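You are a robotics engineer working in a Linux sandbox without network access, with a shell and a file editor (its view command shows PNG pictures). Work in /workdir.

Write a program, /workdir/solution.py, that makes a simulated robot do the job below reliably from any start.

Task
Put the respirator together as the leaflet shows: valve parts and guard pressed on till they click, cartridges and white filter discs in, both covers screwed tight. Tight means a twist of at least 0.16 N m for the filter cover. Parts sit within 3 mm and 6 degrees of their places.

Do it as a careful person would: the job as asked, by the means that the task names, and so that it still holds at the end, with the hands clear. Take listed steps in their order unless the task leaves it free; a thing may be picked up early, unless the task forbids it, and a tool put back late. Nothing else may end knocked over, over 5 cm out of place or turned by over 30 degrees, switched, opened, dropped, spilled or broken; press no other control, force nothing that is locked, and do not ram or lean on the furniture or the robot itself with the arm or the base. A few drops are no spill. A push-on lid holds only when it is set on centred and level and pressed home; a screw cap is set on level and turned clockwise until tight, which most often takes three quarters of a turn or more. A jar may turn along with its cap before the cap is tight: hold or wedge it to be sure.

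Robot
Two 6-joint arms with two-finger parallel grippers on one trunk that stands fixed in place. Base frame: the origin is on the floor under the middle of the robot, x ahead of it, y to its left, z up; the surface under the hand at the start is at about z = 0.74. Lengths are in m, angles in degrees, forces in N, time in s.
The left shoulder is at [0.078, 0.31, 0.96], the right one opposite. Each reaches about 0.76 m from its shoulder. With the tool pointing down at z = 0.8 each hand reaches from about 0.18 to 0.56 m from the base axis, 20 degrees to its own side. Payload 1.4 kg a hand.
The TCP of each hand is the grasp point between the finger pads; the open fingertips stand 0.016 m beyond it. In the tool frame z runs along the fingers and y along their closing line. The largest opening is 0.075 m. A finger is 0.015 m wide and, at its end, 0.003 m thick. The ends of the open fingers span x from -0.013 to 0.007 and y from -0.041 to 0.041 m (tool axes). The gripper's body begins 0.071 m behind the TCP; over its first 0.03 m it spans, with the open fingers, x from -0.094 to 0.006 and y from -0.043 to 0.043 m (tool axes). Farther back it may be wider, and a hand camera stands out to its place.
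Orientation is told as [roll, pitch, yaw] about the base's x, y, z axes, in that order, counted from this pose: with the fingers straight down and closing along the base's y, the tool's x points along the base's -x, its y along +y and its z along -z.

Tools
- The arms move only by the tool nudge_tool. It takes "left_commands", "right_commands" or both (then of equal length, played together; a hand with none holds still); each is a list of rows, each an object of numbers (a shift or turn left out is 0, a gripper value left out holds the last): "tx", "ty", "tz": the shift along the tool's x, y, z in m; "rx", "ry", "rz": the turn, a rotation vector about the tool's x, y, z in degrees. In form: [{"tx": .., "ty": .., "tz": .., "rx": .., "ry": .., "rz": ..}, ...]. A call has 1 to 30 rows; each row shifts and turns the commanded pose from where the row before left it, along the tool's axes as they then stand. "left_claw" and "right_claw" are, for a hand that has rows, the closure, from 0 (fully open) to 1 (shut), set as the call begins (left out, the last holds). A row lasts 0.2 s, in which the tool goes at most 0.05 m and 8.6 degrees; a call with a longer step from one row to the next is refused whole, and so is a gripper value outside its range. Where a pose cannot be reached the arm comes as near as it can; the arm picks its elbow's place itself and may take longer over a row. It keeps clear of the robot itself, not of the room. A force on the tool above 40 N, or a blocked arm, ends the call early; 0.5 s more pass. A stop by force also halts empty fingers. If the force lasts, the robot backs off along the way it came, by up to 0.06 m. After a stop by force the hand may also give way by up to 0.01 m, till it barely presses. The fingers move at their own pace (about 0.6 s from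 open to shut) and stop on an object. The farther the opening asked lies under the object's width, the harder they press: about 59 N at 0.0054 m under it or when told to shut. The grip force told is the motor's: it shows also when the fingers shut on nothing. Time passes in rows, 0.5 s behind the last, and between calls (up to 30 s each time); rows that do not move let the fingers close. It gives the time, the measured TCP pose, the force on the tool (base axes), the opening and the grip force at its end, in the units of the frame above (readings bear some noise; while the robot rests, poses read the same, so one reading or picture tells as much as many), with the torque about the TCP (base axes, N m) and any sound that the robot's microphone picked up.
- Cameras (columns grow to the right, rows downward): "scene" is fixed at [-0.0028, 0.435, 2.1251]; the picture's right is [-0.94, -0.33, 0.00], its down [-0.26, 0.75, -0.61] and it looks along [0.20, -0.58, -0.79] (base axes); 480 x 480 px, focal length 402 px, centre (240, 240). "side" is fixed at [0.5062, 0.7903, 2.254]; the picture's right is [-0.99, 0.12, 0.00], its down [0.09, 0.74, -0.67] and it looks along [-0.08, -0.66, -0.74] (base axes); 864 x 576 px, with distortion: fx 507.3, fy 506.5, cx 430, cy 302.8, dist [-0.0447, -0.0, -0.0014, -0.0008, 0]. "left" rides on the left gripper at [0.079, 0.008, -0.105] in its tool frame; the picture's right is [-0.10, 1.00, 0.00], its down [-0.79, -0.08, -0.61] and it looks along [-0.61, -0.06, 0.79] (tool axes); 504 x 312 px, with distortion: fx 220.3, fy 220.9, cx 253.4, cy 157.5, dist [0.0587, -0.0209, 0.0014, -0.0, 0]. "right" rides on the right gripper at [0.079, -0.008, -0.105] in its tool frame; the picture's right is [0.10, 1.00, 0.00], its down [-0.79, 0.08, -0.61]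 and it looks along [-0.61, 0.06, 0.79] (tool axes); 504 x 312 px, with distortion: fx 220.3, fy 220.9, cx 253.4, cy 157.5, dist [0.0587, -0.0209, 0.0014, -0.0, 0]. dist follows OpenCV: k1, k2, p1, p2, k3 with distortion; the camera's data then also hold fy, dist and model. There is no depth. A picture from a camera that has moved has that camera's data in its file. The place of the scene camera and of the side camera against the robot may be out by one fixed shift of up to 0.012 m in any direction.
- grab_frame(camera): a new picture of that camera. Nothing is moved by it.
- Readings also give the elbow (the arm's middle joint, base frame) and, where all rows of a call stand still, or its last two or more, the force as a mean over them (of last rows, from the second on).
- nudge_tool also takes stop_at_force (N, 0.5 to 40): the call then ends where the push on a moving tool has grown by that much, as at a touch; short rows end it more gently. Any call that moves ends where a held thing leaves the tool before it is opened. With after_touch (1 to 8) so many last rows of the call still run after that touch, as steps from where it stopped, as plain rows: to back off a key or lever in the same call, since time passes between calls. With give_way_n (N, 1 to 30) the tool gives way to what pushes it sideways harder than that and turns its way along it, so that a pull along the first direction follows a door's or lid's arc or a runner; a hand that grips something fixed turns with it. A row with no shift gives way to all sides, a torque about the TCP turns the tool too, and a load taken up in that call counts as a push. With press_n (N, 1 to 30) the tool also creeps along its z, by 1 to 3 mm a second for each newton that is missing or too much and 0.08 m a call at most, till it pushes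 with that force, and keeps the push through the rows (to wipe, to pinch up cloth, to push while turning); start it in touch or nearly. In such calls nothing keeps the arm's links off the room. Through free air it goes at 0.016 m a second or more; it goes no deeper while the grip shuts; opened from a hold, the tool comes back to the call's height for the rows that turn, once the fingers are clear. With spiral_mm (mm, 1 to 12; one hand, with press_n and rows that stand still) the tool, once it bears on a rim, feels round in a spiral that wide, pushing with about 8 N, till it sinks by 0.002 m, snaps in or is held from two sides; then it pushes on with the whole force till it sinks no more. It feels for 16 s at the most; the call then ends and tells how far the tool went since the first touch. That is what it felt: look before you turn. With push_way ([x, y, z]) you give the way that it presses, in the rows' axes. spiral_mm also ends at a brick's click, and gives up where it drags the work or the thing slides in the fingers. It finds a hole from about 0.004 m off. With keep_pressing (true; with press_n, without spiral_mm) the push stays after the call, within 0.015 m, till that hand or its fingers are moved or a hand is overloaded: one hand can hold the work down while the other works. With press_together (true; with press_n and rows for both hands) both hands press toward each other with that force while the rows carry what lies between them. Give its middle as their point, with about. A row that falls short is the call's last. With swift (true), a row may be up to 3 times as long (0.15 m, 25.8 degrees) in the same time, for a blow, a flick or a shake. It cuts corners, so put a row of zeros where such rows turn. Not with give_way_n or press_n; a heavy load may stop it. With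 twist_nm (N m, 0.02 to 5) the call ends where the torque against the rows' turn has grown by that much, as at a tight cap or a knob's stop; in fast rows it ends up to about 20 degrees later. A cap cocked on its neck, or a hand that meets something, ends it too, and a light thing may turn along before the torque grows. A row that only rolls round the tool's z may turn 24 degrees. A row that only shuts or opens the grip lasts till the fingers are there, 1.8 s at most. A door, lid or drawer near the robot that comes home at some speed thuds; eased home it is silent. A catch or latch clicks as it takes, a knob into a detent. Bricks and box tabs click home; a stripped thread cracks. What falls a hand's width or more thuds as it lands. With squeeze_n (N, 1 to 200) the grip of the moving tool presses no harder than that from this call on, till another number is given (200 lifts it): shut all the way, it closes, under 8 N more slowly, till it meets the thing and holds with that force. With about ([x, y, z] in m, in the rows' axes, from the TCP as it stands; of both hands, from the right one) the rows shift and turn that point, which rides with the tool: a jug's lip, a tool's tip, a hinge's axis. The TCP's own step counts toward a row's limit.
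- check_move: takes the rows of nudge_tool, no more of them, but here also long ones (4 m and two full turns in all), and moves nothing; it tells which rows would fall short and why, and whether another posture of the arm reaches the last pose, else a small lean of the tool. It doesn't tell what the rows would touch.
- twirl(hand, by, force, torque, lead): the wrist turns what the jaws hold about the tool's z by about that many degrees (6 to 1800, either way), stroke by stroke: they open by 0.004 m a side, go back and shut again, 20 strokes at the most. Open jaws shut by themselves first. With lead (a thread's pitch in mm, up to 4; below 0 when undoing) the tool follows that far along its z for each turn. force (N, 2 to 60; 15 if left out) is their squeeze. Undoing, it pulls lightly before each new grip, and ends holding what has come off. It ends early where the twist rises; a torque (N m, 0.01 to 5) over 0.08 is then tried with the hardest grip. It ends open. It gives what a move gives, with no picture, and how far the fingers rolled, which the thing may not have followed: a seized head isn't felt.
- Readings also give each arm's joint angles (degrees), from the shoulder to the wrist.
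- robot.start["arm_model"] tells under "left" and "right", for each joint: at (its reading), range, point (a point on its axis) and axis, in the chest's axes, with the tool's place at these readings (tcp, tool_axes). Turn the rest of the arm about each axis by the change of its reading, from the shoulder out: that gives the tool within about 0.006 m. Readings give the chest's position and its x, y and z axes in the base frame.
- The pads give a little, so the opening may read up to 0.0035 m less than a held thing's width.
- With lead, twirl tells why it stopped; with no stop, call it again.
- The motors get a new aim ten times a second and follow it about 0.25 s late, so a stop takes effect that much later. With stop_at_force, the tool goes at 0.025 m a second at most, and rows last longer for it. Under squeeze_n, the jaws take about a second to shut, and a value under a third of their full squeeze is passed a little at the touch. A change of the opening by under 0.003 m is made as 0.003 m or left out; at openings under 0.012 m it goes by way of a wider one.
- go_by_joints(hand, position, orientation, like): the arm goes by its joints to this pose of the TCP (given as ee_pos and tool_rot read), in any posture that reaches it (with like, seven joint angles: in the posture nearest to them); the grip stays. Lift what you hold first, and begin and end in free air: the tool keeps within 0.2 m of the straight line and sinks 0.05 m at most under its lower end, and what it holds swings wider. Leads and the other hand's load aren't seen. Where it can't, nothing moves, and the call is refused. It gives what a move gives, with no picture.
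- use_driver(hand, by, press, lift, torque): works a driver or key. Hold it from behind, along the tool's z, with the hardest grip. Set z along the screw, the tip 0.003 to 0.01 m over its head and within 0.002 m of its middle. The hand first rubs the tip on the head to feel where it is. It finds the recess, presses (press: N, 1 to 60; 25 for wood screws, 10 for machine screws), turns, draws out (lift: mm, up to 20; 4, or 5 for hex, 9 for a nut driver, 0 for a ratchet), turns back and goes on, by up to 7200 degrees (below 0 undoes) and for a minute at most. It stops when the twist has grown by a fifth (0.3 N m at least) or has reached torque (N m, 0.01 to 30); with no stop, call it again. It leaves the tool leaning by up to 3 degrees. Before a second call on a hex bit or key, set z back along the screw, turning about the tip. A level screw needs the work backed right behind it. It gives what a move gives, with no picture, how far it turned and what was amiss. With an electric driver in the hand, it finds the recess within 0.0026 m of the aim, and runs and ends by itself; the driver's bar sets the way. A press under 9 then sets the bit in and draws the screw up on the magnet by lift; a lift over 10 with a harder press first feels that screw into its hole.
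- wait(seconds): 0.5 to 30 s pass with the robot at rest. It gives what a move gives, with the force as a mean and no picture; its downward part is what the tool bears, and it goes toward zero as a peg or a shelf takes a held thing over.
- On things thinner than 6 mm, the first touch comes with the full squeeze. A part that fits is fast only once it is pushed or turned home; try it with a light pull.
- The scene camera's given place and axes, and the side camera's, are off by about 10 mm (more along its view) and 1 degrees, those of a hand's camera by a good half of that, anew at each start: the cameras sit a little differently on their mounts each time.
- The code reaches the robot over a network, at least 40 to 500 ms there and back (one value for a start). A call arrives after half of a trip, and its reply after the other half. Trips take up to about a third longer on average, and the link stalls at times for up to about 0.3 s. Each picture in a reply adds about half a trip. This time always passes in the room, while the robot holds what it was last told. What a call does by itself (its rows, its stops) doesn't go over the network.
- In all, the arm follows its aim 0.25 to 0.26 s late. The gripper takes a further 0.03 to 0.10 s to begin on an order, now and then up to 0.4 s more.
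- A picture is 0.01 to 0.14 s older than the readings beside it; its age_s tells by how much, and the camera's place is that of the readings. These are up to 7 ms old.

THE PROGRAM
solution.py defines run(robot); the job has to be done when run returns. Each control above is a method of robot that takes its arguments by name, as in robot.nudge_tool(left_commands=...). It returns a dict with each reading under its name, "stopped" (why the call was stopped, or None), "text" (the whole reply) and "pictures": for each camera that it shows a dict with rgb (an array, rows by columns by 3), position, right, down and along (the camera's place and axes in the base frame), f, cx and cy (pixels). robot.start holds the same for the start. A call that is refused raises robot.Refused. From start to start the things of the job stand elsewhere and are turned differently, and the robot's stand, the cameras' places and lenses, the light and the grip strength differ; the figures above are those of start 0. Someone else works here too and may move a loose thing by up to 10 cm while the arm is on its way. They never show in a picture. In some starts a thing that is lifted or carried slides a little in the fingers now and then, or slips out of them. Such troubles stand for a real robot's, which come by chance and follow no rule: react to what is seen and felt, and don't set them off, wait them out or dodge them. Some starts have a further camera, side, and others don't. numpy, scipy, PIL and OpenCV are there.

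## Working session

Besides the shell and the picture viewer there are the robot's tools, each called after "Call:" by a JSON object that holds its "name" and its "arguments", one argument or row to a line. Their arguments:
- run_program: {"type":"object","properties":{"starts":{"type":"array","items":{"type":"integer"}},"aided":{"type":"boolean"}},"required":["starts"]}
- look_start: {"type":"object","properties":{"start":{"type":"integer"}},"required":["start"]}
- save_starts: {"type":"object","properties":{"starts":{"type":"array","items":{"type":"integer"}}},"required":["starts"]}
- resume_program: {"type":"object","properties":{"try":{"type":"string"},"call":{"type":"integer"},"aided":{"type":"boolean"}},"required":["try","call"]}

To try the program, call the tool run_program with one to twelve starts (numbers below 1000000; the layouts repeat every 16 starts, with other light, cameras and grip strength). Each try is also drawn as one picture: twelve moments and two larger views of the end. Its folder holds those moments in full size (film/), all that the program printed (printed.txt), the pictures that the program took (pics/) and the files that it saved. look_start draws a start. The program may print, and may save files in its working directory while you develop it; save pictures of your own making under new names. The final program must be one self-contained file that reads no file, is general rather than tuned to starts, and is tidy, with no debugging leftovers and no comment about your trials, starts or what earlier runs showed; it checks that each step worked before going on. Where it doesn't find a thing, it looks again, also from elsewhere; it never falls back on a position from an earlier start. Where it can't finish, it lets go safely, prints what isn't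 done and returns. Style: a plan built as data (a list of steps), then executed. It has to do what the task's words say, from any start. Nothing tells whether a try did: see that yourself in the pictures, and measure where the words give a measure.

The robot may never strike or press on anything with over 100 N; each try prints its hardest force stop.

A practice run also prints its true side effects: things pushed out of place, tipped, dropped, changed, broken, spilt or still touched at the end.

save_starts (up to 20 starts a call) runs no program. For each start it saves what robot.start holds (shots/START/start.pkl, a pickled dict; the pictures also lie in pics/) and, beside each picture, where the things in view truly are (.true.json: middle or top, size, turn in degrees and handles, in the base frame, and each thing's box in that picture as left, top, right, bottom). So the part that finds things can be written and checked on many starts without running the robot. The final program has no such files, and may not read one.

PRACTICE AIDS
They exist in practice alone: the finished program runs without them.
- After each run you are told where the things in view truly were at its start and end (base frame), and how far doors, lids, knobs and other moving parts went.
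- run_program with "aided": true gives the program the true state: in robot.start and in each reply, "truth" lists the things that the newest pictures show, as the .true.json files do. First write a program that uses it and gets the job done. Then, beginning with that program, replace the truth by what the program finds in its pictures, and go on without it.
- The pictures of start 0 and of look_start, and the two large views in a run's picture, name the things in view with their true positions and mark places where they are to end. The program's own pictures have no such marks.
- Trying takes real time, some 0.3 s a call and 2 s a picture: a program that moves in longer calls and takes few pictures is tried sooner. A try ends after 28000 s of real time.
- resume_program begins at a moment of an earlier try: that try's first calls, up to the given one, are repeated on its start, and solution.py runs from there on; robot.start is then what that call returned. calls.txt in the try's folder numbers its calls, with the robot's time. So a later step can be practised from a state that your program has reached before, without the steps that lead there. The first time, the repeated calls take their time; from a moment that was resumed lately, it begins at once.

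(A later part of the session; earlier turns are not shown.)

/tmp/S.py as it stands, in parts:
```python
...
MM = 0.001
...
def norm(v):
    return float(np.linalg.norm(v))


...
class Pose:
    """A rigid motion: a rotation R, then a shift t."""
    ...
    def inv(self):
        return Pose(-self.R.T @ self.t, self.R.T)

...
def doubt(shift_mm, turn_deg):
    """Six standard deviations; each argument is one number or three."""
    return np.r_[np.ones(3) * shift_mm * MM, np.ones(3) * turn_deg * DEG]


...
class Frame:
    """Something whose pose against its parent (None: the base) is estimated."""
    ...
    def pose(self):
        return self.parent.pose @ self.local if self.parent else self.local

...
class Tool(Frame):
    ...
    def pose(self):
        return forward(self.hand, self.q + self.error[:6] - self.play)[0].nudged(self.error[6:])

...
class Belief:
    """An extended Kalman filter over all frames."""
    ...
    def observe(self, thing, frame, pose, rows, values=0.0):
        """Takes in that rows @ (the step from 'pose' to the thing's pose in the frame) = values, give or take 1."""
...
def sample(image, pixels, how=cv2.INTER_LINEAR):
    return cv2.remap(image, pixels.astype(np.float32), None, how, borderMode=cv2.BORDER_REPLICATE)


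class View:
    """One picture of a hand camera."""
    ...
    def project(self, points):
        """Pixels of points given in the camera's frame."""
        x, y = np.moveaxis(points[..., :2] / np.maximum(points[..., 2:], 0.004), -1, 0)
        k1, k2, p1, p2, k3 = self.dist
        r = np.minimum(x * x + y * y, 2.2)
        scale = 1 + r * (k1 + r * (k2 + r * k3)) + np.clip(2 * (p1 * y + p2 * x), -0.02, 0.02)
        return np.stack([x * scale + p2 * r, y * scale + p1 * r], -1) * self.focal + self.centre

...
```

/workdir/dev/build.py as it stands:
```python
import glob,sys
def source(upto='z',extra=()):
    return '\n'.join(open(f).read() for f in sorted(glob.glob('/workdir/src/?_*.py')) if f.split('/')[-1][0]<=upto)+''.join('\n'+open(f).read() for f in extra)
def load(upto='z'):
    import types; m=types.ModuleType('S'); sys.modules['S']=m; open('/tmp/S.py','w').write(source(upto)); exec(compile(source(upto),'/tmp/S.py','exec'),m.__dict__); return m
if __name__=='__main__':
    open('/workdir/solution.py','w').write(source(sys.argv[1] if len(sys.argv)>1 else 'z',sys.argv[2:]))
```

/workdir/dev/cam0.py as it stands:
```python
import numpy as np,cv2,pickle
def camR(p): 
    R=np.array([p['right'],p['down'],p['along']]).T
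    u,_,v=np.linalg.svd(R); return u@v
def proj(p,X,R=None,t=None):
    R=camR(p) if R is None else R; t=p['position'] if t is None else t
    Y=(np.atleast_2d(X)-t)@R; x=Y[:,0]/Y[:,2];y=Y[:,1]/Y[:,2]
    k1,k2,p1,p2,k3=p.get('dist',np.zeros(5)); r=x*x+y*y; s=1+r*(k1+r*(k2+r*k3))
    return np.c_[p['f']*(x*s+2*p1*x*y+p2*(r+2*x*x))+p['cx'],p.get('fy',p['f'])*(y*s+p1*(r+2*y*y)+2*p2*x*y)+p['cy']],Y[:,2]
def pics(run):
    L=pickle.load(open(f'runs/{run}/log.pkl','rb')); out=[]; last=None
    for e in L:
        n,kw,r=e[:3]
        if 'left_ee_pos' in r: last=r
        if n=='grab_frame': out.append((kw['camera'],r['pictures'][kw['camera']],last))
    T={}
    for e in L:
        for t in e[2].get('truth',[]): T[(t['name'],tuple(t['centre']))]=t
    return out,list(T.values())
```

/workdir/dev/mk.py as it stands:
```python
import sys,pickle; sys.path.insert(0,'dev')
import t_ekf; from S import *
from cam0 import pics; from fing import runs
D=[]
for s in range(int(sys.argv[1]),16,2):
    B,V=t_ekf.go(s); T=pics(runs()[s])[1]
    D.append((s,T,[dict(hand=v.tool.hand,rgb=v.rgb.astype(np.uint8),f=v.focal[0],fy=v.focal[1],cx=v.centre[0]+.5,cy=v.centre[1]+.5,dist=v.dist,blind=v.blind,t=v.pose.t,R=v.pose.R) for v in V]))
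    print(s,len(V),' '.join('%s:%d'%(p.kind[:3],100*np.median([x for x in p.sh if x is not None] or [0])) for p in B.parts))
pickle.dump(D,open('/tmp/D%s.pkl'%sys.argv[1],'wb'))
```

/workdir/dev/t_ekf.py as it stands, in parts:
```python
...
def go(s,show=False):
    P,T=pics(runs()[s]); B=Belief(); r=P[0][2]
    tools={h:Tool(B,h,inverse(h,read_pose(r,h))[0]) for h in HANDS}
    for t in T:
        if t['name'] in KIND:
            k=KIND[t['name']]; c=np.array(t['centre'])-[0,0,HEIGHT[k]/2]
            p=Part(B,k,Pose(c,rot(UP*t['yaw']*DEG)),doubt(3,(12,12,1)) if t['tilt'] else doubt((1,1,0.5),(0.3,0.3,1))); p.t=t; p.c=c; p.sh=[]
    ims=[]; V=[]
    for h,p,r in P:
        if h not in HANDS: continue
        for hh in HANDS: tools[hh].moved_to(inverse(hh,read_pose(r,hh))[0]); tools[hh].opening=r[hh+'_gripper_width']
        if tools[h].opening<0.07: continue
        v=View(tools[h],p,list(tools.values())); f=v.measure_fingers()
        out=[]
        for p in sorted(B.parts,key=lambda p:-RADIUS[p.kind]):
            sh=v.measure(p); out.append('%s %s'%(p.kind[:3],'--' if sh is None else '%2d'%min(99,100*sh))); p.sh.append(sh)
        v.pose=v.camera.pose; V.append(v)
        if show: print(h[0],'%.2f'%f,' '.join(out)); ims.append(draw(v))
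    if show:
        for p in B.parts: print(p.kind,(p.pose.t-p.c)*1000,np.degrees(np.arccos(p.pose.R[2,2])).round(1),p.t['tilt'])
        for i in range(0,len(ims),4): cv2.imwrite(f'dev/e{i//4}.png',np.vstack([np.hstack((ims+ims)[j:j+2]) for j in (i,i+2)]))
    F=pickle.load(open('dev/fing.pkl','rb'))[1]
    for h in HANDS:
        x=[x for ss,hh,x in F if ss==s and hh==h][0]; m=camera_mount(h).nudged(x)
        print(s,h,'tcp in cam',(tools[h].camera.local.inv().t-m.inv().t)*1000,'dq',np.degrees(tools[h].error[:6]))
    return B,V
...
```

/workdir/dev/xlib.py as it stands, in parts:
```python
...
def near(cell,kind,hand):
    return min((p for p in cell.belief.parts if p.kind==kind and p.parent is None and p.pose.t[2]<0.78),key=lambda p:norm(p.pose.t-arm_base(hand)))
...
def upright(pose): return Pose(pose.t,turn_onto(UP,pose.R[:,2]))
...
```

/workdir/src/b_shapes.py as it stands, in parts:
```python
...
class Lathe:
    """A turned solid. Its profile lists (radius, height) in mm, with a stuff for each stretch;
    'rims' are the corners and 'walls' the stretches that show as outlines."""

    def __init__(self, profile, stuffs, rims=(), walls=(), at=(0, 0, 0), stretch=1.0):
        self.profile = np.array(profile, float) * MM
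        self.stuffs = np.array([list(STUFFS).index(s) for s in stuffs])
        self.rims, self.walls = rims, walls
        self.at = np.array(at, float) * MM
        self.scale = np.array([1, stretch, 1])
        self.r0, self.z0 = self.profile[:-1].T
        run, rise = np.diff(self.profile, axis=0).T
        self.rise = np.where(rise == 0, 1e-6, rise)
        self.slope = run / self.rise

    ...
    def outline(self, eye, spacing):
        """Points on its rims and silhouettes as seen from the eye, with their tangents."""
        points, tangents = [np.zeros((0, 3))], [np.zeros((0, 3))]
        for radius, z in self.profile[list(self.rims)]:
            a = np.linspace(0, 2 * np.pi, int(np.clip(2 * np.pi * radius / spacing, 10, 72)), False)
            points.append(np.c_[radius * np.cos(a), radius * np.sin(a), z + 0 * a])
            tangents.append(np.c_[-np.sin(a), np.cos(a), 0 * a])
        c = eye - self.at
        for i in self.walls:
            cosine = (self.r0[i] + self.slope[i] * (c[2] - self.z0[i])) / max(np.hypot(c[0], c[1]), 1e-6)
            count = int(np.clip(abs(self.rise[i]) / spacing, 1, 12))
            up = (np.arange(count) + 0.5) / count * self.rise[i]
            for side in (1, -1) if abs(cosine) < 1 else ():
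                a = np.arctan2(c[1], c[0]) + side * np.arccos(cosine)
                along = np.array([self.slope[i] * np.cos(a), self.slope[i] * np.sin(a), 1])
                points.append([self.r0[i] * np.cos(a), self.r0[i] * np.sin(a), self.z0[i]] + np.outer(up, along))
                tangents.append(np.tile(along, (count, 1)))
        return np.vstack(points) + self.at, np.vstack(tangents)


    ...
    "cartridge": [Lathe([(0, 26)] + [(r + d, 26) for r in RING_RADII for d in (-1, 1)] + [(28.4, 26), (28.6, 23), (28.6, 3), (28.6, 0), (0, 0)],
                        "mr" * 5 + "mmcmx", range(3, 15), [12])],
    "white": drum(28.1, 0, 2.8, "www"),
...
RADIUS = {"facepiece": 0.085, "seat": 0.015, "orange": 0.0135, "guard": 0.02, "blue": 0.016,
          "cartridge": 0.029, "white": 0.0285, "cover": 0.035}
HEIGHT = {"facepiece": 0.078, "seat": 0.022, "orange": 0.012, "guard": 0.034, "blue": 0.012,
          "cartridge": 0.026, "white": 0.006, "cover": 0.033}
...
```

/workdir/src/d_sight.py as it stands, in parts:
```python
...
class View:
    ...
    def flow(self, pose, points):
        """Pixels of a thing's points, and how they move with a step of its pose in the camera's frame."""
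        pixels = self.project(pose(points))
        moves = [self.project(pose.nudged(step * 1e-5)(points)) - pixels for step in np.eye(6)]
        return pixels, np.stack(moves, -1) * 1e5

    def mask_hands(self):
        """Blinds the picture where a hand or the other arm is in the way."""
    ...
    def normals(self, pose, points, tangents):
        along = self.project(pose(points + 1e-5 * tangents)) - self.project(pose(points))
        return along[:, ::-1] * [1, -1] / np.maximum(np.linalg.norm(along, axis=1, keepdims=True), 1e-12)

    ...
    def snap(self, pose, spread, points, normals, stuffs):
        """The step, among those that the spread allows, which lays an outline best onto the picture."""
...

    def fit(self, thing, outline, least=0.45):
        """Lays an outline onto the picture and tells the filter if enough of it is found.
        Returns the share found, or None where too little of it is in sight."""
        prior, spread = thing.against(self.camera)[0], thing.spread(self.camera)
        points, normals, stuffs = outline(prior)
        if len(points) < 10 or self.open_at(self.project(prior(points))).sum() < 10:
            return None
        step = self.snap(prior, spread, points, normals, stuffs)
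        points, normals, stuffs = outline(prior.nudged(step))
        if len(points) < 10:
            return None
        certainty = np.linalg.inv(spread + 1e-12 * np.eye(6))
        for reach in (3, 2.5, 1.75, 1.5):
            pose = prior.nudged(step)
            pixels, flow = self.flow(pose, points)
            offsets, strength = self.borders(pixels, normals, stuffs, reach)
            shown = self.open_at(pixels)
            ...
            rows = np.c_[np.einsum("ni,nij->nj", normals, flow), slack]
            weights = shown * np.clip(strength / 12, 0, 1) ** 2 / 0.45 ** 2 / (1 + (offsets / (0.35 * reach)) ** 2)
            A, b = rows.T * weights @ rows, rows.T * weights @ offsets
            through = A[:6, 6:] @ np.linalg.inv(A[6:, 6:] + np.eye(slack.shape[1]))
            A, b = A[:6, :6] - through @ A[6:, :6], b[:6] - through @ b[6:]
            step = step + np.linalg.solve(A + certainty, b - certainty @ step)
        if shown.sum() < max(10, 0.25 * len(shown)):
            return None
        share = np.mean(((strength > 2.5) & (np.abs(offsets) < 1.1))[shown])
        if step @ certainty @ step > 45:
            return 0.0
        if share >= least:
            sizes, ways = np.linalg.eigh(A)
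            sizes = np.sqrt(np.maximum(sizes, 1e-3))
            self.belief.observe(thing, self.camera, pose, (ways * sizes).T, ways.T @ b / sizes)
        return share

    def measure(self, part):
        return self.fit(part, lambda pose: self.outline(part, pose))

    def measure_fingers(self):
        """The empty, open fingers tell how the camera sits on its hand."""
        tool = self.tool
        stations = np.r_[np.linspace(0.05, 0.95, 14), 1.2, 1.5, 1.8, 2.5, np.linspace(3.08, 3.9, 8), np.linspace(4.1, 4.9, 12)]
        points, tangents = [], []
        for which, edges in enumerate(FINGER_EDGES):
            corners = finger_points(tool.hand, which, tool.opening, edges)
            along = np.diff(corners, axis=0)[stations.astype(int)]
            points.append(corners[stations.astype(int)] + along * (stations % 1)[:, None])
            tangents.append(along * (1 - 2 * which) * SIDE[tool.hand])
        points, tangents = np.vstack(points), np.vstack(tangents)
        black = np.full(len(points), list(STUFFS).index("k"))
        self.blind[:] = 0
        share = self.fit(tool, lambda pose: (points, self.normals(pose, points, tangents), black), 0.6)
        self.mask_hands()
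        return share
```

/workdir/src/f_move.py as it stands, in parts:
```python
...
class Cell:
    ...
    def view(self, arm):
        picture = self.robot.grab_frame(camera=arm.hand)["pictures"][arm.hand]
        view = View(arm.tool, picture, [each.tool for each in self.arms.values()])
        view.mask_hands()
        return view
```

```bash
cd /workdir; export OMP_NUM_THREADS=1; cat > dev/v1.py <<'E'
import pickle,cv2,numpy as np,sys
D=pickle.load(open('dev/D.pkl','rb')); D={d[0]:d for d in D}
ims=[D[int(a.split(':')[0])][2][int(a.split(':')[1])]['rgb'][::-1,::-1,::-1] for a in sys.argv[1:]]
cv2.imwrite('dev/a.png',np.vstack([np.hstack(ims[i:i+3]) for i in range(0,len(ims),3)]))
E
python3 dev/v1.py 0:0 0:3 0:8 1:0 1:10 1:19 4:1 4:7 4:20 9:1 13:9 13:15
python3 - <<'E'
import pickle,numpy as np
D=pickle.load(open('/workdir/dev/D.pkl','rb'))
for s,T,V in sorted(D,key=lambda d:d[0]):
    b=[t for t in T if 'board' in t['name']][0]; c=np.array(b['centre'])
    print(s,'B%d,%d'%tuple(c[:2]*1000),' '.join('%s%d,%d%s'%(t['name'].split()[-1][:2] if 'disc' not in t['name'] else t['name'][:2],*(np.array(t['centre'])[:2]*1000),('/%d'%t['yaw'] if 'face' in t['name'] else '')+('*' if t['tilt']>2 else '')) for t in sorted(T,key=lambda t:t['name']) if 'board' not in t['name'] and 'white' not in t['name']))
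E
```

```text
0 B471,-56 bl551,184 bl340,-271 ca483,104 ca478,-238 co531,277 co595,-289 or396,-67 fa518,-86/-74 le765,20 gu370,-134 se370,-17*
1 B423,-150 bl574,-23* bl277,-356* ca262,-56* ca265,-252* co500,193* co592,-428* or323,-153 fa472,-148/-88 le707,-150 gu346,-217 se337,-51*
2 B470,-150 bl308,-132* bl620,-380 ca300,7* ca469,-299 co573,130 co334,-298 or382,-128 fa519,-150/-90 le763,-115 gu397,-208 se412,-51
3 B420,7 bl278,198 bl509,-261 ca579,310* ca556,-144 co341,361* co258,-84* or320,4 fa469,9/-88 le707,0 gu358,-68 se341,52
4 B474,11 bl430,129 bl330,-265 ca532,142 ca303,-173* co551,318 co532,-132 bo485,418 or374,34 fa522,11/-90 le759,23 gu402,-52 se379,86
5 B420,-100 bl291,141 bl577,-139* ca512,45 ca404,-454* co484,217 co538,-343 bo435,402 or338,-93 fa469,-100/-90 le713,-96 gu305,-168 se352,-13*
6 B415,46 bl268,221 bl509,154 ca296,385* ca490,-90 co503,345 co521,-218 or381,144 fa471,35/-177 le700,45 gu319,-28 se309,68
7 B470,-50 bl302,28 bl461,-426 ca481,75 ca372,-224 co451,308* co641,-325* or383,-70 fa506,-87/91 le754,-42 gu375,-125 se400,44*
8 B420,-100 bl299,-243 bl577,-78* ca520,127 ca277,-370 co534,250* co566,-422* or320,-100 fa443,-118/-178 le713,-103 gu325,-175 se325,-25
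9 B383,-93 bl391,27 bl195,-200 ca504,68 ca244,-281 co316,310 co293,-473 or283,-95 fa431,-92/-89 le657,-117 gu289,-169 se299,-48
10 B504,-46 bl357,106 bl663,-335 ca635,170 ca390,-190 co578,296* co551,-223 bo535,452 or404,-50 fa539,-24/73 le817,-24 gu412,-125 se406,25
11 B407,-97 bl403,33 bl335,-293 ca557,41 ca440,-279 co488,237* co457,-371 or325,-90 fa456,-101/-94 le710,-114 gu309,-145 se318,-15
12 B520,-50 bl406,154 bl463,-239 ca506,128 ca551,-198 co559,248 co665,-337 or463,-57 fa594,-36/-58 le807,-50 gu408,-133 se419,-22
13 B445,15 bl431,154 bl307,-176 ca550,179 ca572,-142 co418,409 co582,-256 or391,-7 fa518,18/106 le757,-44 gu356,-83 se384,89
14 B426,-44 bl377,-221 bl549,-282 ca266,94* ca507,-193 co480,217 co301,-210 or326,-38 fa481,-27/-171 le712,-120 gu311,-126 se334,36
15 B522,-95 bl667,198 bl464,-432* ca462,75 ca465,-246 co564,255* co620,-352 or469,-108 fa575,-112/-95 le790,-62 gu452,-172 se405,-93
```

View /workdir/dev/a.png

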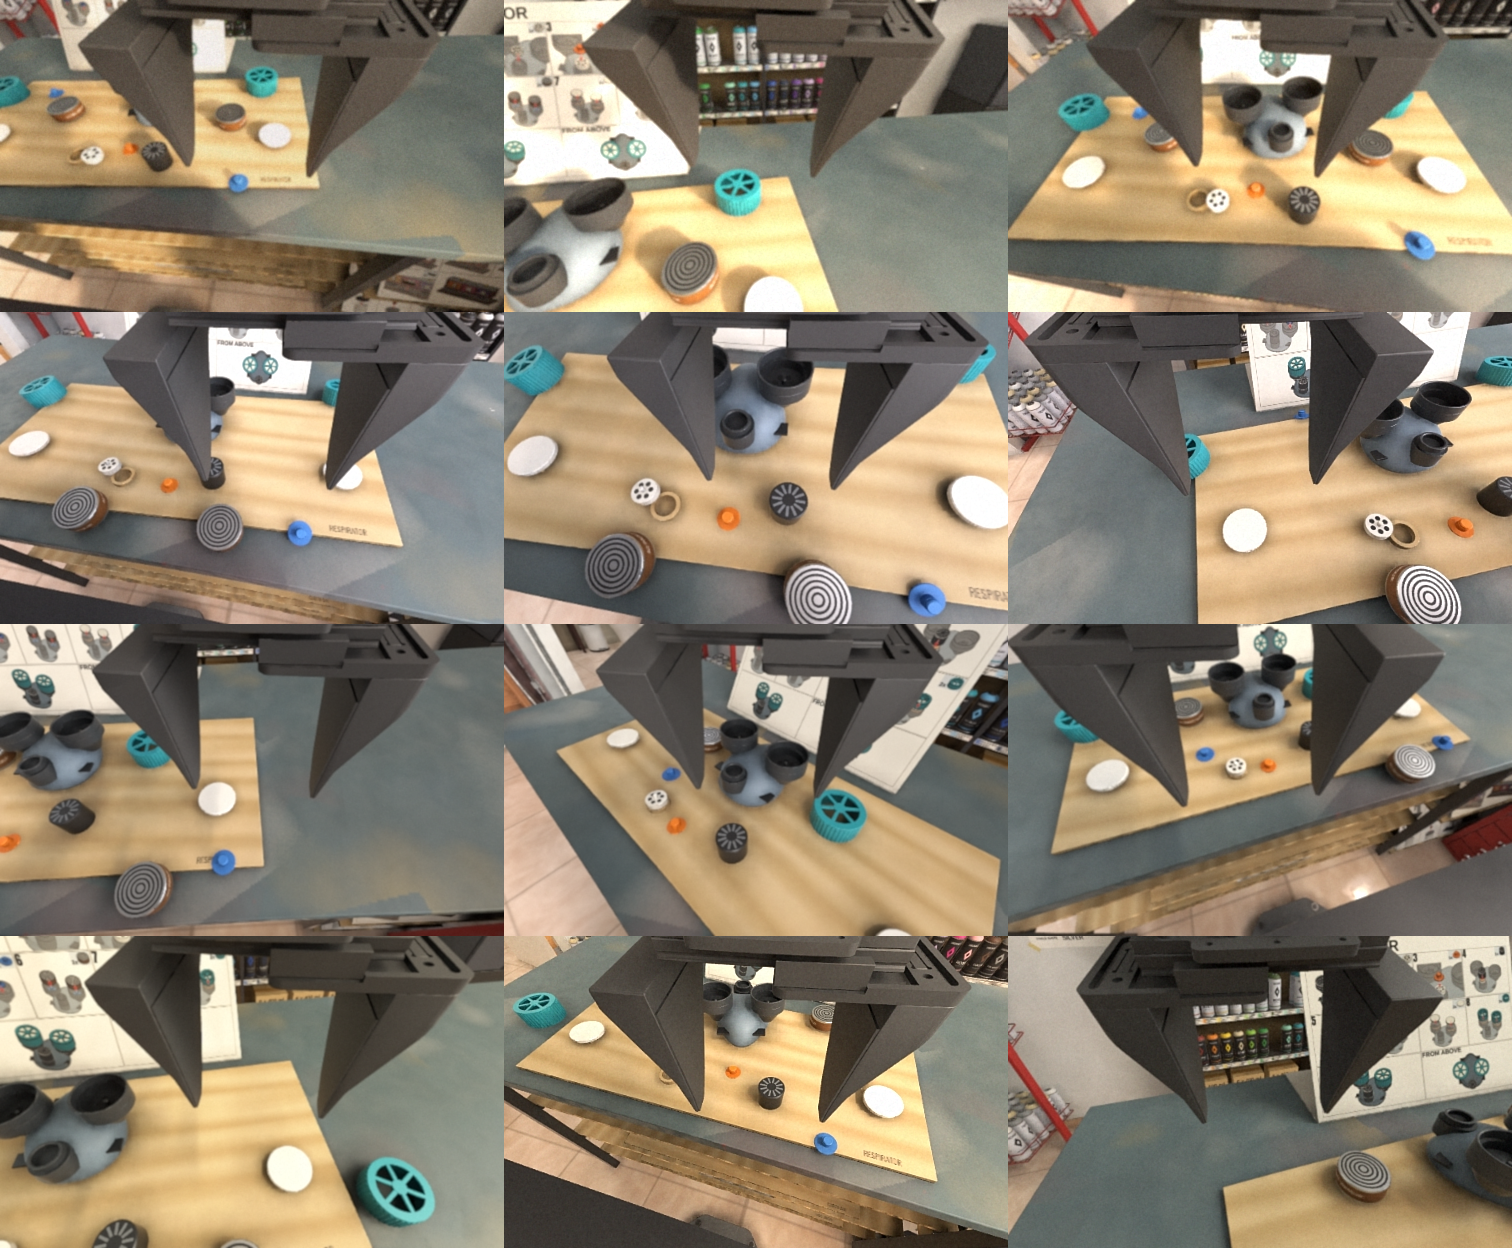

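```bash
cd /workdir; export OMP_NUM_THREADS=1; python3 - <<'E'
import pickle,numpy as np,glob,json
D=pickle.load(open('/workdir/dev/D.pkl','rb'))
for s,T,V in sorted(D,key=lambda d:d[0]):
    for t in T:
        if t['name'].split()[-1][:2]=='bo' and 'board' not in t['name']: print(s,t)
names=set()
for f in glob.glob('shots/*/pics/*.true.json')+glob.glob('shots/*/*.true.json'):
    j=json.load(open(f)); j=j if isinstance(j,list) else j.get('things',j)
    for t in j: names.add(t['name'])
print(names)
E
ls shots; python3 dev/v1.py 4:11 4:12 4:13 5:12 10:13 10:14
```

```text
4 {'name': 'nozzle box', 'centre': [0.485, 0.418, 0.523], 'size': [0.046, 0.075, 0.02], 'yaw': -90.0, 'tilt': 0, 'foot_top_z': [0.513, 0.533]}
5 {'name': 'marker box', 'centre': [0.435, 0.402, 0.523], 'size': [0.048, 0.135, 0.02], 'yaw': -90.0, 'tilt': 0, 'foot_top_z': [0.513, 0.533]}
10 {'name': 'marker box', 'centre': [0.535, 0.452, 0.523], 'size': [0.048, 0.135, 0.02], 'yaw': -90.0, 'tilt': 0, 'foot_top_z': [0.513, 0.533]}
{'white filter disc', 'blue valve disc', 'orange valve disc', 'filter cover', 'respirator facepiece', 'respirator board', 'filter cartridge', 'valve seat', 'valve guard', 'respirator leaflet'}
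0
1
10
11
12
13
14
15
2
3
4
5
6
7
8
9
```

View /workdir/dev/a.png

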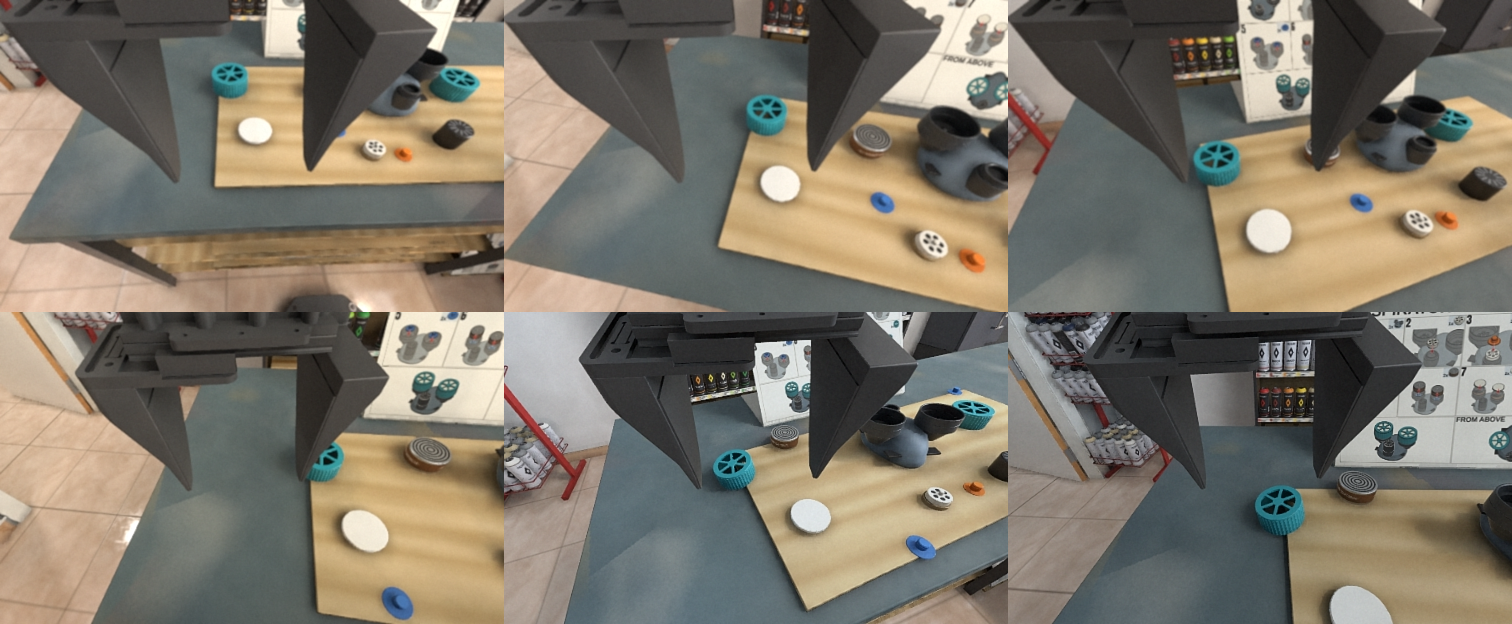

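```bash
cd /workdir; export OMP_NUM_THREADS=1; python3 - <<'E'
import re
p='src/b_shapes.py'; s=open(p).read()
s=s.replace("""'rims' are the corners and 'walls' the stretches that show as outlines.\"\"\"

    def __init__(self, profile, stuffs, rims=(), walls=(), at=(0, 0, 0), stretch=1.0):""","""'rims' are the corners and 'walls' the stretches that show as outlines; 'fine' rims show only from near.\"\"\"

    def __init__(self, profile, stuffs, rims=(), walls=(), at=(0, 0, 0), stretch=1.0, fine=()):""")
s=s.replace("self.rims, self.walls = rims, walls","self.rims, self.walls, self.fine = list(rims), walls, list(fine)")
s=s.replace("self.profile[list(self.rims)]","self.profile[self.rims + self.fine * int(spacing < 2.9 * MM)]")
s=s.replace('"mr" * 5 + "mmcmx", range(3, 15), [12])]','"mr" * 5 + "mmcmx", range(11, 15), [12], fine=range(3, 11))]')
open(p,'w').write(s)
p='src/d_sight.py'; s=open(p).read()
s=s.replace("""    def fit(self, thing, outline, least=0.45):
        \"\"\"Lays an outline onto the picture and tells the filter if enough of it is found.
        Returns the share found, or None where too little of it is in sight.\"\"\"""","""    def fit(self, thing, outline):
        \"\"\"Lays an outline onto the picture and tells the filter if enough of it is found: the more,
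        the less sure its place was. Returns whether it was, or None where too little of it is in sight.\"\"\"""")
s=s.replace("""        step = self.snap(prior, spread, points, normals, stuffs)
""","""        flow = self.flow(prior, points)[1].reshape(-1, 6)
        least = np.interp(np.sqrt(np.mean(np.sum(flow @ spread * flow, 1))), [1.5, 5], [0.5, 0.7])
        step = self.snap(prior, spread, points, normals, stuffs)
""")
s=s.replace("""        share = np.mean(((strength > 2.5) & (np.abs(offsets) < 1.1))[shown])
        if step @ certainty @ step > 45:
            return 0.0
        if share >= least:
            sizes, ways = np.linalg.eigh(A)
            sizes = np.sqrt(np.maximum(sizes, 1e-3))
            self.belief.observe(thing, self.camera, pose, (ways * sizes).T, ways.T @ b / sizes)
        return share
""","""        self.share = np.mean(((strength > 2.5) & (np.abs(offsets) < 1.1))[shown])
        if step @ certainty @ step > 45 or self.share < least:
            return False
        sizes, ways = np.linalg.eigh(A)
        sizes = np.sqrt(np.maximum(sizes, 1e-3))
        self.belief.observe(thing, self.camera, pose, (ways * sizes).T, ways.T @ b / sizes)
        return True
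""")
s=s.replace("""        share = self.fit(tool, lambda pose: (points, self.normals(pose, points, tangents), black), 0.6)
        self.mask_hands()
        return share""","""        self.fit(tool, lambda pose: (points, self.normals(pose, points, tangents), black))
        self.mask_hands()""")
open(p,'w').write(s)
p='dev/t_ekf.py'; s=open(p).read()
s=s.replace("f=v.measure_fingers()","v.measure_fingers(); f=v.share")
s=s.replace("""        for p in sorted(B.parts,key=lambda p:-RADIUS[p.kind]):
            sh=v.measure(p); out.append('%s %s'%(p.kind[:3],'--' if sh is None else '%2d'%min(99,100*sh))); p.sh.append(sh)""","""        res={}
        for k in range(2):
          for p in sorted(B.parts,key=lambda p:-RADIUS[p.kind]):
            if k==0 or res[p][0] is False: ok=v.measure(p); res[p]=(ok,None if ok is None else v.share)
        for p,(ok,sh) in res.items(): out.append('%s %s'%(p.kind[:3],'--' if sh is None else '%2d'%min(99,100*sh))); p.sh.append(sh)""")
open(p,'w').write(s)
E
(python3 dev/mk.py 0 | grep -v tcp > /tmp/o0 &  python3 dev/mk.py 1 | grep -v tcp > /tmp/o1; wait); sleep 5; cat /tmp/o0 /tmp/o1; python3 -c "
import pickle
pickle.dump(sorted(pickle.load(open('/tmp/D0.pkl','rb'))+pickle.load(open('/tmp/D1.pkl','rb')),key=lambda d:d[0]),open('dev/D.pkl','wb'))"
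```

```text
0 22 fac:82 car:82 whi:100 car:76 whi:100 sea:98 ora:100 gua:100 blu:100 cov:92 blu:100 cov:93
2 22 fac:87 car:56 whi:100 car:82 whi:92 sea:98 ora:100 gua:100 blu:100 cov:95 blu:100 cov:96
4 22 fac:84 car:82 whi:100 car:53 whi:100 sea:97 ora:100 gua:100 blu:100 cov:97 blu:100 cov:95
6 22 fac:84 car:53 whi:100 car:87 whi:100 sea:98 ora:100 gua:100 blu:100 cov:95 blu:100 cov:97
8 22 fac:81 car:80 whi:100 car:62 whi:100 sea:97 ora:100 gua:98 blu:100 cov:92 blu:93 cov:94
10 22 fac:91 car:59 whi:100 car:86 whi:100 sea:97 ora:100 gua:100 blu:100 cov:87 blu:100 cov:97
12 22 fac:90 car:80 whi:100 car:84 whi:100 sea:98 ora:100 gua:100 blu:100 cov:95 blu:100 cov:92
14 22 fac:88 car:62 whi:100 car:82 whi:100 sea:97 ora:100 gua:95 blu:100 cov:96 blu:100 cov:96
1 22 fac:84 car:60 whi:100 car:57 whi:95 sea:98 ora:100 gua:100 blu:100 cov:93 blu:100 cov:90
3 22 fac:86 car:49 whi:100 car:72 whi:100 sea:96 ora:100 gua:100 blu:100 cov:95 blu:100 cov:97
5 22 fac:84 car:82 whi:100 car:46 whi:100 sea:98 ora:100 gua:100 blu:100 cov:95 blu:97 cov:96
7 22 fac:85 car:85 whi:100 car:86 whi:100 sea:98 ora:100 gua:100 blu:100 cov:97 blu:100 cov:89
9 22 fac:79 car:60 whi:100 car:67 whi:94 sea:97 ora:100 gua:94 blu:100 cov:95 blu:100 cov:94
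11 22 fac:79 car:63 whi:100 car:84 whi:85 sea:97 ora:100 gua:100 blu:100 cov:89 blu:100 cov:95
13 22 fac:84 car:71 whi:100 car:70 whi:100 sea:97 ora:100 gua:100 blu:100 cov:95 blu:100 cov:96
15 22 fac:91 car:84 whi:100 car:84 whi:100 sea:98 ora:100 gua:100 blu:100 cov:88 blu:100 cov:94
```

```bash
cd /workdir; export OMP_NUM_THREADS=1; cat > dev/dl.py <<'E'
import sys,pickle,time; sys.path.insert(0,'/workdir/dev')
import build; build.load(sys.modules['__main__'].__dict__.get('UPTO','d')); from S import *
np.set_printoptions(precision=2,suppress=True,linewidth=200)
KIND={'respirator facepiece':'facepiece','valve seat':'seat','orange valve disc':'orange','valve guard':'guard','blue valve disc':'blue','filter cartridge':'cartridge','white filter disc':'white','filter cover':'cover'}
D=pickle.load(open('/workdir/dev/D.pkl','rb'))
class FT:
    def __init__(s,d,B=None):
        s.belief=B or Belief(); s.camera=Frame(s.belief,Pose(d['t'],d['R']),doubt(1,0.2)); s.hand=d['hand']
def mkview(d,B=None):
    v=View(FT(d,B),d,[]); v.blind=d['blind']; return v
def px(v,X): return v.project(v.camera.pose.inv()(X))
E
cat > dev/v2.py <<'E'
from dl import *
rows=[]
for s,T,V in D:
  for t in T:
    if 'cartr' in t['name'] and (t['tilt']>2 or t['centre'][2]<0.757):
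        c=np.array(t['centre']); ims=[]
        for d in V:
            v=mkview(d); u=px(v,c[None])[0]; r=0.045*220/norm(c-d['t'])
            if r<u[0]<504-r and r<u[1]<312-r and not d['blind'][int(u[1]),int(u[0])]:
                ims.append((r,cv2.resize(d['rgb'][int(u[1]-r):int(u[1]+r),int(u[0]-r):int(u[0]+r)][::-1,::-1,::-1],(130,130),interpolation=cv2.INTER_CUBIC)))
        ims=[i for r,i in sorted(ims,key=lambda a:-a[0])]
        ims=[ims[int(k)] for k in np.linspace(0,len(ims)-1,5)] if ims else [np.zeros((130,130,3),np.uint8)]*5
        rows.append(np.hstack(ims))
print(len(rows)); rows+=[rows[0]*0]*(len(rows)%2)
cv2.imwrite('dev/a.png',np.vstack([np.hstack(rows[i:i+2]) for i in range(0,len(rows),2)]))
E
python3 dev/v2.py
```

```text
8
```

View /workdir/dev/a.png

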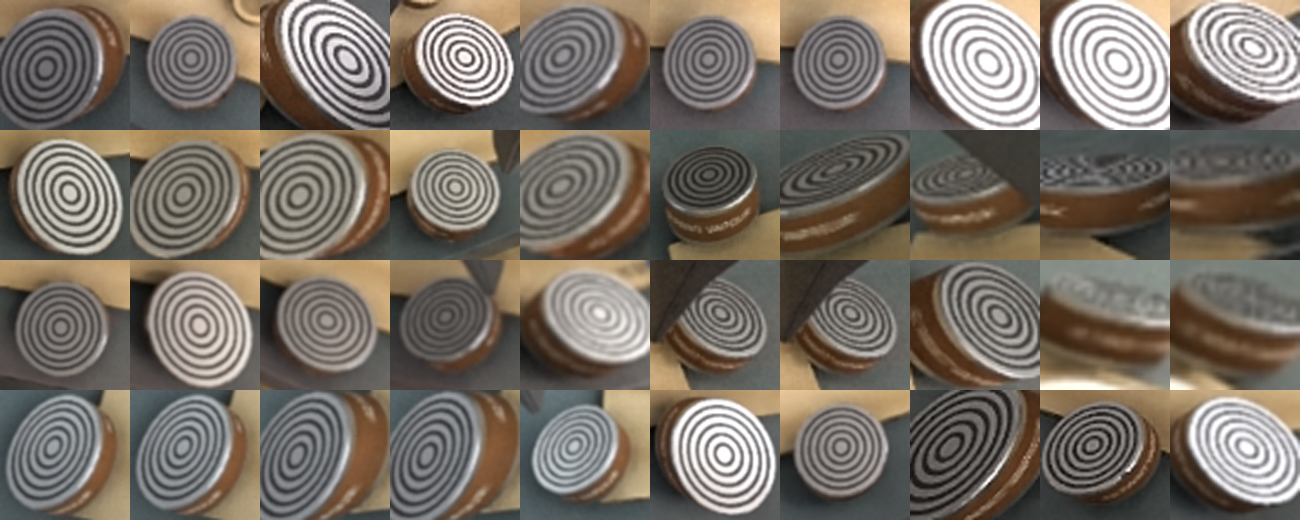

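```bash
cd /workdir; export OMP_NUM_THREADS=1; sed -i 's/spacing < 2.9 \* MM/spacing < 3.3 * MM/' src/b_shapes.py; cat > src/e_find.py <<'E'

# ---------------------------------------------------------------- finding things in pictures

CELL = 2 * MM
GRID_X, GRID_Y = np.arange(0.10, 0.80, CELL), np.arange(-0.60, 0.60, CELL)
COMPASS = np.c_[np.cos(np.arange(16) * np.pi / 8), np.sin(np.arange(16) * np.pi / 8)]
# How a round thing stands out: the mix of log red, green and blue that is higher on it and by how much,
# the radii that show this colour, a radius just outside, and the heights of its top and its foot (mm).
LOOKS = {"blue": ((-0.3, -0.7, 1), 0.4, (0, 10), 20, 3, 0),
         "orange": ((1, -1, 0), 0.25, (0, 8), 18, 3, 0),
         "cover": ((-1, 1, 0), 0.5, (30,), 42, 32, 0),
         "white": ((0, 0, 1), 0.3, (0, 12, 23), 34, 3, -3),
         "seat": ((0, 0, 1), 0.2, (3, 13), 20, 14, 0),
         "guard": ((-1, 0, 0), 0.4, (0, 16), 25, 33, 0),
         "cup": ((-1, 0, 0), 0.5, (14, 26), 37, 0, -34),
         "port": ((-1, 0, 0), 0.4, (6, 13), 24, 0, -20)}


def moved(image, offset):
    """A map whose cells hold what lies at this offset from them."""
    shift = np.float32([[1, 0, -offset[1] / CELL], [0, 1, -offset[0] / CELL]])
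    return cv2.warpAffine(image, shift, image.shape[::-1], flags=cv2.INTER_NEAREST, borderValue=np.nan)


class Overhead:
    """A view laid flat, to search it for things that stand upright."""

    def __init__(self, view):
        self.view = view
        self.logs = np.log(view.rgb + 10)

    def flat(self, image, z, zoom=1):
        """The image on the plane at height z; not a number where it does not show that."""
        x, y = np.meshgrid(GRID_X.reshape(-1, 5).mean(1), GRID_Y.reshape(-1, 5).mean(1), indexing="ij")
        points = self.view.camera.pose.inv()(np.dstack([x, y, z + 0 * x]))
        pixels = cv2.resize(self.view.project(points).astype(np.float32), None, fx=5 * zoom, fy=5 * zoom)
        depth = cv2.resize(points[..., 2].astype(np.float32), None, fx=5 * zoom, fy=5 * zoom)
        hidden = (sample(self.view.blind, pixels, cv2.INTER_NEAREST) > 0) | (depth < 0.05) | (depth > 0.5)
        return np.where(hidden, np.float32("nan"), sample(image, pixels))

    def rings(self, z):
        """How much the picture looks like circles within circles round each cell."""
        grey = self.flat(self.logs.mean(2), z, 2)
        slope = cv2.Sobel(grey, -1, 0, 1) + 1j * cv2.Sobel(grey, -1, 1, 0)
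        with np.errstate(invalid="ignore"):
            grain = np.nan_to_num(slope ** 2 / (np.abs(slope) ** 2 + 0.15 ** 2))
        offsets = np.arange(-13, 14)[:, None] + 1j * np.arange(-13, 14)
        kernel = (np.abs(np.abs(offsets) - 7.5) < 5) * np.exp(2j * np.angle(offsets))
        return sum(cv2.filter2D(cv2.resize(part(grain), None, fx=0.5, fy=0.5, interpolation=cv2.INTER_AREA), -1, part(kernel))
                   for part in (np.real, np.imag)) / np.abs(kernel).sum() / 0.5

    def likeness(self, kind, z):
        """For each cell, from 0 to about 1: how much it looks as if such a thing stood there with its foot at z."""
        if kind == "cartridge":
            return np.minimum(self.rings(z + HEIGHT[kind]), 1.1)
        mix, step, inner, outer, top, foot = LOOKS[kind]
        colour = self.logs @ np.float32(mix)
        upper, lower = self.flat(colour, z + top * MM), self.flat(colour, z + foot * MM)
        total, count = 0, 0
        for way in COMPASS * MM:
            inside = np.min([moved(upper, way * radius) for radius in inner], 0)
            rise = inside - np.minimum(moved(upper, way * outer), moved(lower, way * outer))
            total, count = total + np.nan_to_num(np.clip(rise / step, 0, 1)), count + np.isfinite(rise)
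        return cv2.GaussianBlur(total / np.maximum(count, 14), (0, 0), 1)

    def peaks(self, score, least):
        """The places of the best few peaks of a map."""
        i, j = np.nonzero((score >= least) & (score == cv2.dilate(score, np.ones((21, 21)))))
        return [(score[i[k], j[k]], np.array([GRID_X[i[k]], GRID_Y[j[k]]])) for k in np.argsort(-score[i, j])[:4]]
E
cat > dev/t_det.py <<'E'
UPTO='e'
from dl import *
FOOT={'white':0.757}
res={}; t0=time.time()
for s,T,V in D[int(sys.argv[1])::2]:
    for n,d in enumerate(V):
        o=Overhead(mkview(d))
        for k in ('blue','orange','cover','white','seat','guard','cartridge'):
            sc=o.likeness(k,FOOT.get(k,0.747)).astype(np.float32)
            for val,p in o.peaks(sc,0.4):
                tt=min(T,key=lambda t:norm(np.array(t['centre'][:2])-p)+(t['name'] not in KIND))
                dist=norm(np.array(tt['centre'][:2])-p)
                res.setdefault(k,[]).append((s,n,val,p,KIND.get(tt['name']),dist,tuple(tt['centre'])))
print((time.time()-t0)/8/22)
pickle.dump(res,open('/tmp/det%s.pkl'%sys.argv[1],'wb'))
E
cat > dev/t_det2.py <<'E'
from dl import *
R={}
for i in (0,1):
    for k,v in pickle.load(open('/tmp/det%d.pkl'%i,'rb')).items(): R.setdefault(k,[]).extend(v)
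for k,L in R.items():
    true=[r for r in L if r[4]==k and r[5]<0.016]; false=[r for r in L if not(r[4]==k and r[5]<0.016)]
    best=[]
    for s,T,V in D:
        for t in T:
            if KIND.get(t['name'])==k:
                v=sorted([r[2] for r in true if r[0]==s and r[6]==tuple(t['centre'])])[::-1]+[0,0]; best.append((round(float(v[0]),2),round(float(v[1]),2),s))
    print(k,'worst true',sorted(best)[:3],'err',np.percentile([r[5]*1000 for r in true if r[2]>0.75],[50,95]),'false>.7/.8/.9',[sum(r[2]>x for r in false) for x in (.7,.8,.9)])
    print('    ',[(r[0],r[1],round(float(r[2]),2),r[4][:4],int(r[5]*1000),int(r[3][0]*1000)) for r in sorted(false,key=lambda r:-r[2])[:6]])
E
(python3 dev/t_det.py 0 & python3 dev/t_det.py 1; wait); python3 dev/t_det2.py
```

```text
0.28873710334300995
0.2979267889803106
blue worst true [(0.92, 0.9, 8), (0.92, 0.91, 5), (0.93, 0.92, 1)] err [1.41 6.08] false>.7/.8/.9 [np.int64(2), np.int64(0), np.int64(0)]
     [(0, 8, 0.74, 'seat', 6, 376), (0, 7, 0.73, 'seat', 8, 374), (9, 8, 0.68, 'seat', 3, 302), (2, 7, 0.68, 'seat', 5, 416), (11, 7, 0.68, 'seat', 5, 320), (0, 19, 0.67, 'seat', 7, 376)]
orange worst true [(0.98, 0.97, 0), (0.98, 0.98, 1), (0.98, 0.98, 2)] err [1.41 3.92] false>.7/.8/.9 [np.int64(198), np.int64(24), np.int64(2)]
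     [(15, 19, 0.92, 'cove', 240, 642), (5, 19, 0.91, 'cove', 317, 616), (13, 9, 0.89, 'cove', 47, 442), (11, 19, 0.89, 'cove', 276, 604), (8, 19, 0.89, 'cove', 261, 618), (9, 19, 0.88, 'cove', 337, 600)]
cover worst true [(0.94, 0.91, 8), (0.98, 0.97, 1), (0.99, 0.9, 13)] err [ 3.61 13.6 ] false>.7/.8/.9 [np.int64(57), np.int64(40), np.int64(15)]
     [(15, 5, 0.97, 'cove', 16, 558), (13, 7, 0.97, 'cove', 23, 414), (7, 7, 0.97, 'cove', 16, 448), (10, 5, 0.95, 'cove', 18, 572), (7, 17, 0.93, 'cove', 24, 624), (8, 2, 0.93, 'cove', 62, 510)]
white worst true [(0.99, 0.99, 1), (0.99, 0.99, 10), (1.0, 0.99, 6)] err [1.71 4.12] false>.7/.8/.9 [np.int64(285), np.int64(78), np.int64(10)]
     [(12, 5, 0.99, 'cart', 21, 514), (12, 2, 0.99, 'cart', 31, 520), (4, 18, 0.98, 'cart', 15, 302), (8, 5, 0.96, 'cart', 25, 530), (2, 21, 0.96, 'cart', 8, 300), (14, 11, 0.96, 'cart', 10, 270)]
seat worst true [(0.89, 0.86, 10), (0.89, 0.88, 14), (0.9, 0.89, 3)] err [2.24 4.92] false>.7/.8/.9 [np.int64(1258), np.int64(997), np.int64(363)]
     [(15, 4, 1.0, 'blue', 123, 684), (15, 4, 1.0, 'blue', 120, 678), (12, 3, 1.0, 'face', 188, 772), (12, 3, 1.0, 'face', 186, 770), (12, 4, 1.0, 'cove', 146, 680), (4, 1, 1.0, 'cart', 131, 642)]
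guard worst true [(0.91, 0.9, 14), (0.93, 0.91, 10), (0.95, 0.87, 0)] err [2.24 3.21] false>.7/.8/.9 [np.int64(1306), np.int64(1247), np.int64(1057)]
     [(0, 11, 1.0, 'face', 94, 468), (0, 13, 1.0, 'face', 52, 554), (0, 13, 1.0, 'face', 50, 554), (0, 13, 1.0, 'face', 49, 554), (0, 13, 1.0, 'cart', 93, 498), (0, 18, 1.0, 'whit', 58, 390)]
cartridge worst true [(0.88, 0.0, 1), (1.1, 1.1, 0), (1.1, 1.1, 0)] err [ 6.32 11.4 ] false>.7/.8/.9 [np.int64(287), np.int64(230), np.int64(173)]
     [(0, 6, 1.1, 'face', 31, 488), (0, 6, 1.1, 'face', 32, 488), (0, 18, 1.1, 'seat', 41, 370), (0, 19, 1.1, 'seat', 39, 366), (0, 19, 1.1, 'seat', 37, 366), (2, 6, 1.1, 'face', 37, 482)]
```

```bash
cd /workdir; export OMP_NUM_THREADS=1; python3 - <<'E'
p='src/e_find.py'; s=open(p).read()
s=s.replace("""            rise = inside - np.minimum(moved(upper, way * outer), moved(lower, way * outer))
""","""            facing = (eye[0] - GRID_X[:, None]) * way[0] + (eye[1] - GRID_Y) * way[1] > 0
            rise = inside - np.where(facing, moved(lower, way * outer), moved(upper, way * outer))
""")
s=s.replace("total, count = 0, 0","total, count, eye = 0, 0, self.view.camera.pose.t")
s=s.replace("return np.minimum(self.rings(z + HEIGHT[kind]), 1.1)","return self.rings(z + HEIGHT[kind])")
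s=s.replace(" / np.abs(kernel).sum() / 0.5"," / np.abs(kernel).sum()")
s=s.replace('"guard": ((-1, 0, 0), 0.4,','"guard": ((-0.3, -0.4, -0.3), 0.4,')
s=s.replace('"cover": ((-1, 1, 0), 0.5, (30,), 42,','"cover": ((-1, 1, 0), 0.5, (29,), 40,')
open(p,'w').write(s)
E
sed -i 's/(.7,.8,.9)\])/(.6,.7,.8,.9)])/; s/sum(r\[2\]>x for r in false)/int(sum(r[2]>x for r in false))/; s/r\[2\]>0.75/r[2]>0.6/' dev/t_det2.py; sed -i 's/o.peaks(sc,0.4)/o.peaks(sc,0.3)/' dev/t_det.py
(python3 dev/t_det.py 0 & python3 dev/t_det.py 1; wait); python3 dev/t_det2.py
```

```text
0.32577488639137964
0.3294362791559913
blue worst true [(0.91, 0.9, 8), (0.91, 0.91, 5), (0.92, 0.92, 1)] err [1.41 6.3 ] false>.7/.8/.9 [42, 2, 0, 0]
     [(0, 8, 0.73, 'seat', 6, 376), (0, 7, 0.73, 'seat', 8, 374), (2, 7, 0.67, 'seat', 5, 416), (9, 8, 0.67, 'seat', 3, 302), (11, 7, 0.67, 'seat', 5, 320), (0, 19, 0.66, 'seat', 9, 376)]
orange worst true [(0.98, 0.97, 0), (0.98, 0.98, 1), (0.98, 0.98, 2)] err [1.41 4.  ] false>.7/.8/.9 [307, 79, 8, 0]
     [(15, 19, 0.88, 'cove', 239, 640), (11, 19, 0.87, 'cove', 277, 606), (5, 19, 0.87, 'cove', 317, 616), (8, 19, 0.86, 'cove', 261, 618), (9, 19, 0.85, 'cove', 337, 600), (1, 19, 0.81, 'cove', 300, 606)]
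cover worst true [(0.99, 0.93, 13), (0.99, 0.96, 8), (0.99, 0.98, 1)] err [ 3.61 12.5 ] false>.7/.8/.9 [51, 41, 21, 9]
     [(13, 7, 0.97, 'cove', 21, 416), (15, 5, 0.96, 'cove', 16, 558), (7, 7, 0.96, 'cove', 16, 448), (10, 5, 0.94, 'cove', 17, 572), (7, 17, 0.93, 'cove', 19, 626), (13, 9, 0.91, 'cove', 19, 412)]
white worst true [(0.99, 0.98, 1), (0.99, 0.99, 10), (0.99, 0.99, 14)] err [2.24 4.12] false>.7/.8/.9 [476, 158, 39, 9]
     [(12, 5, 0.99, 'cart', 21, 514), (12, 2, 0.99, 'cart', 31, 520), (4, 18, 0.98, 'cart', 15, 302), (8, 5, 0.95, 'cart', 25, 530), (14, 11, 0.95, 'cart', 10, 270), (2, 21, 0.95, 'cart', 8, 300)]
seat worst true [(0.85, 0.82, 10), (0.86, 0.84, 14), (0.86, 0.85, 3)] err [2.24 5.  ] false>.7/.8/.9 [1205, 799, 181, 12]
     [(5, 11, 0.97, 'whit', 349, 258), (0, 16, 0.95, 'face', 70, 526), (0, 6, 0.94, 'blue', 16, 542), (14, 18, 0.94, 'guar', 28, 312), (2, 9, 0.93, 'blue', 5, 302), (2, 0, 0.93, 'blue', 11, 302)]
guard worst true [(0.82, 0.81, 10), (0.85, 0.79, 14), (0.85, 0.84, 2)] err [2.   3.61] false>.7/.8/.9 [1270, 1049, 550, 261]
     [(11, 11, 1.0, 'face', 94, 540), (11, 13, 0.99, 'face', 78, 516), (14, 13, 0.99, 'cart', 55, 470), (6, 13, 0.99, 'cart', 92, 576), (4, 12, 0.99, 'face', 83, 604), (12, 17, 0.99, 'face', 49, 572)]
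cartridge worst true [(0.7, 0.57, 12), (0.74, 0.72, 4), (0.74, 0.73, 0)] err [1.41 5.  ] false>.7/.8/.9 [14, 1, 0, 0]
     [(9, 7, 0.7, 'face', 41, 390), (9, 8, 0.66, 'face', 34, 396), (1, 7, 0.65, 'face', 35, 436), (6, 17, 0.64, 'face', 53, 486), (2, 6, 0.64, 'face', 35, 484), (4, 17, 0.64, 'face', 36, 488)]
```

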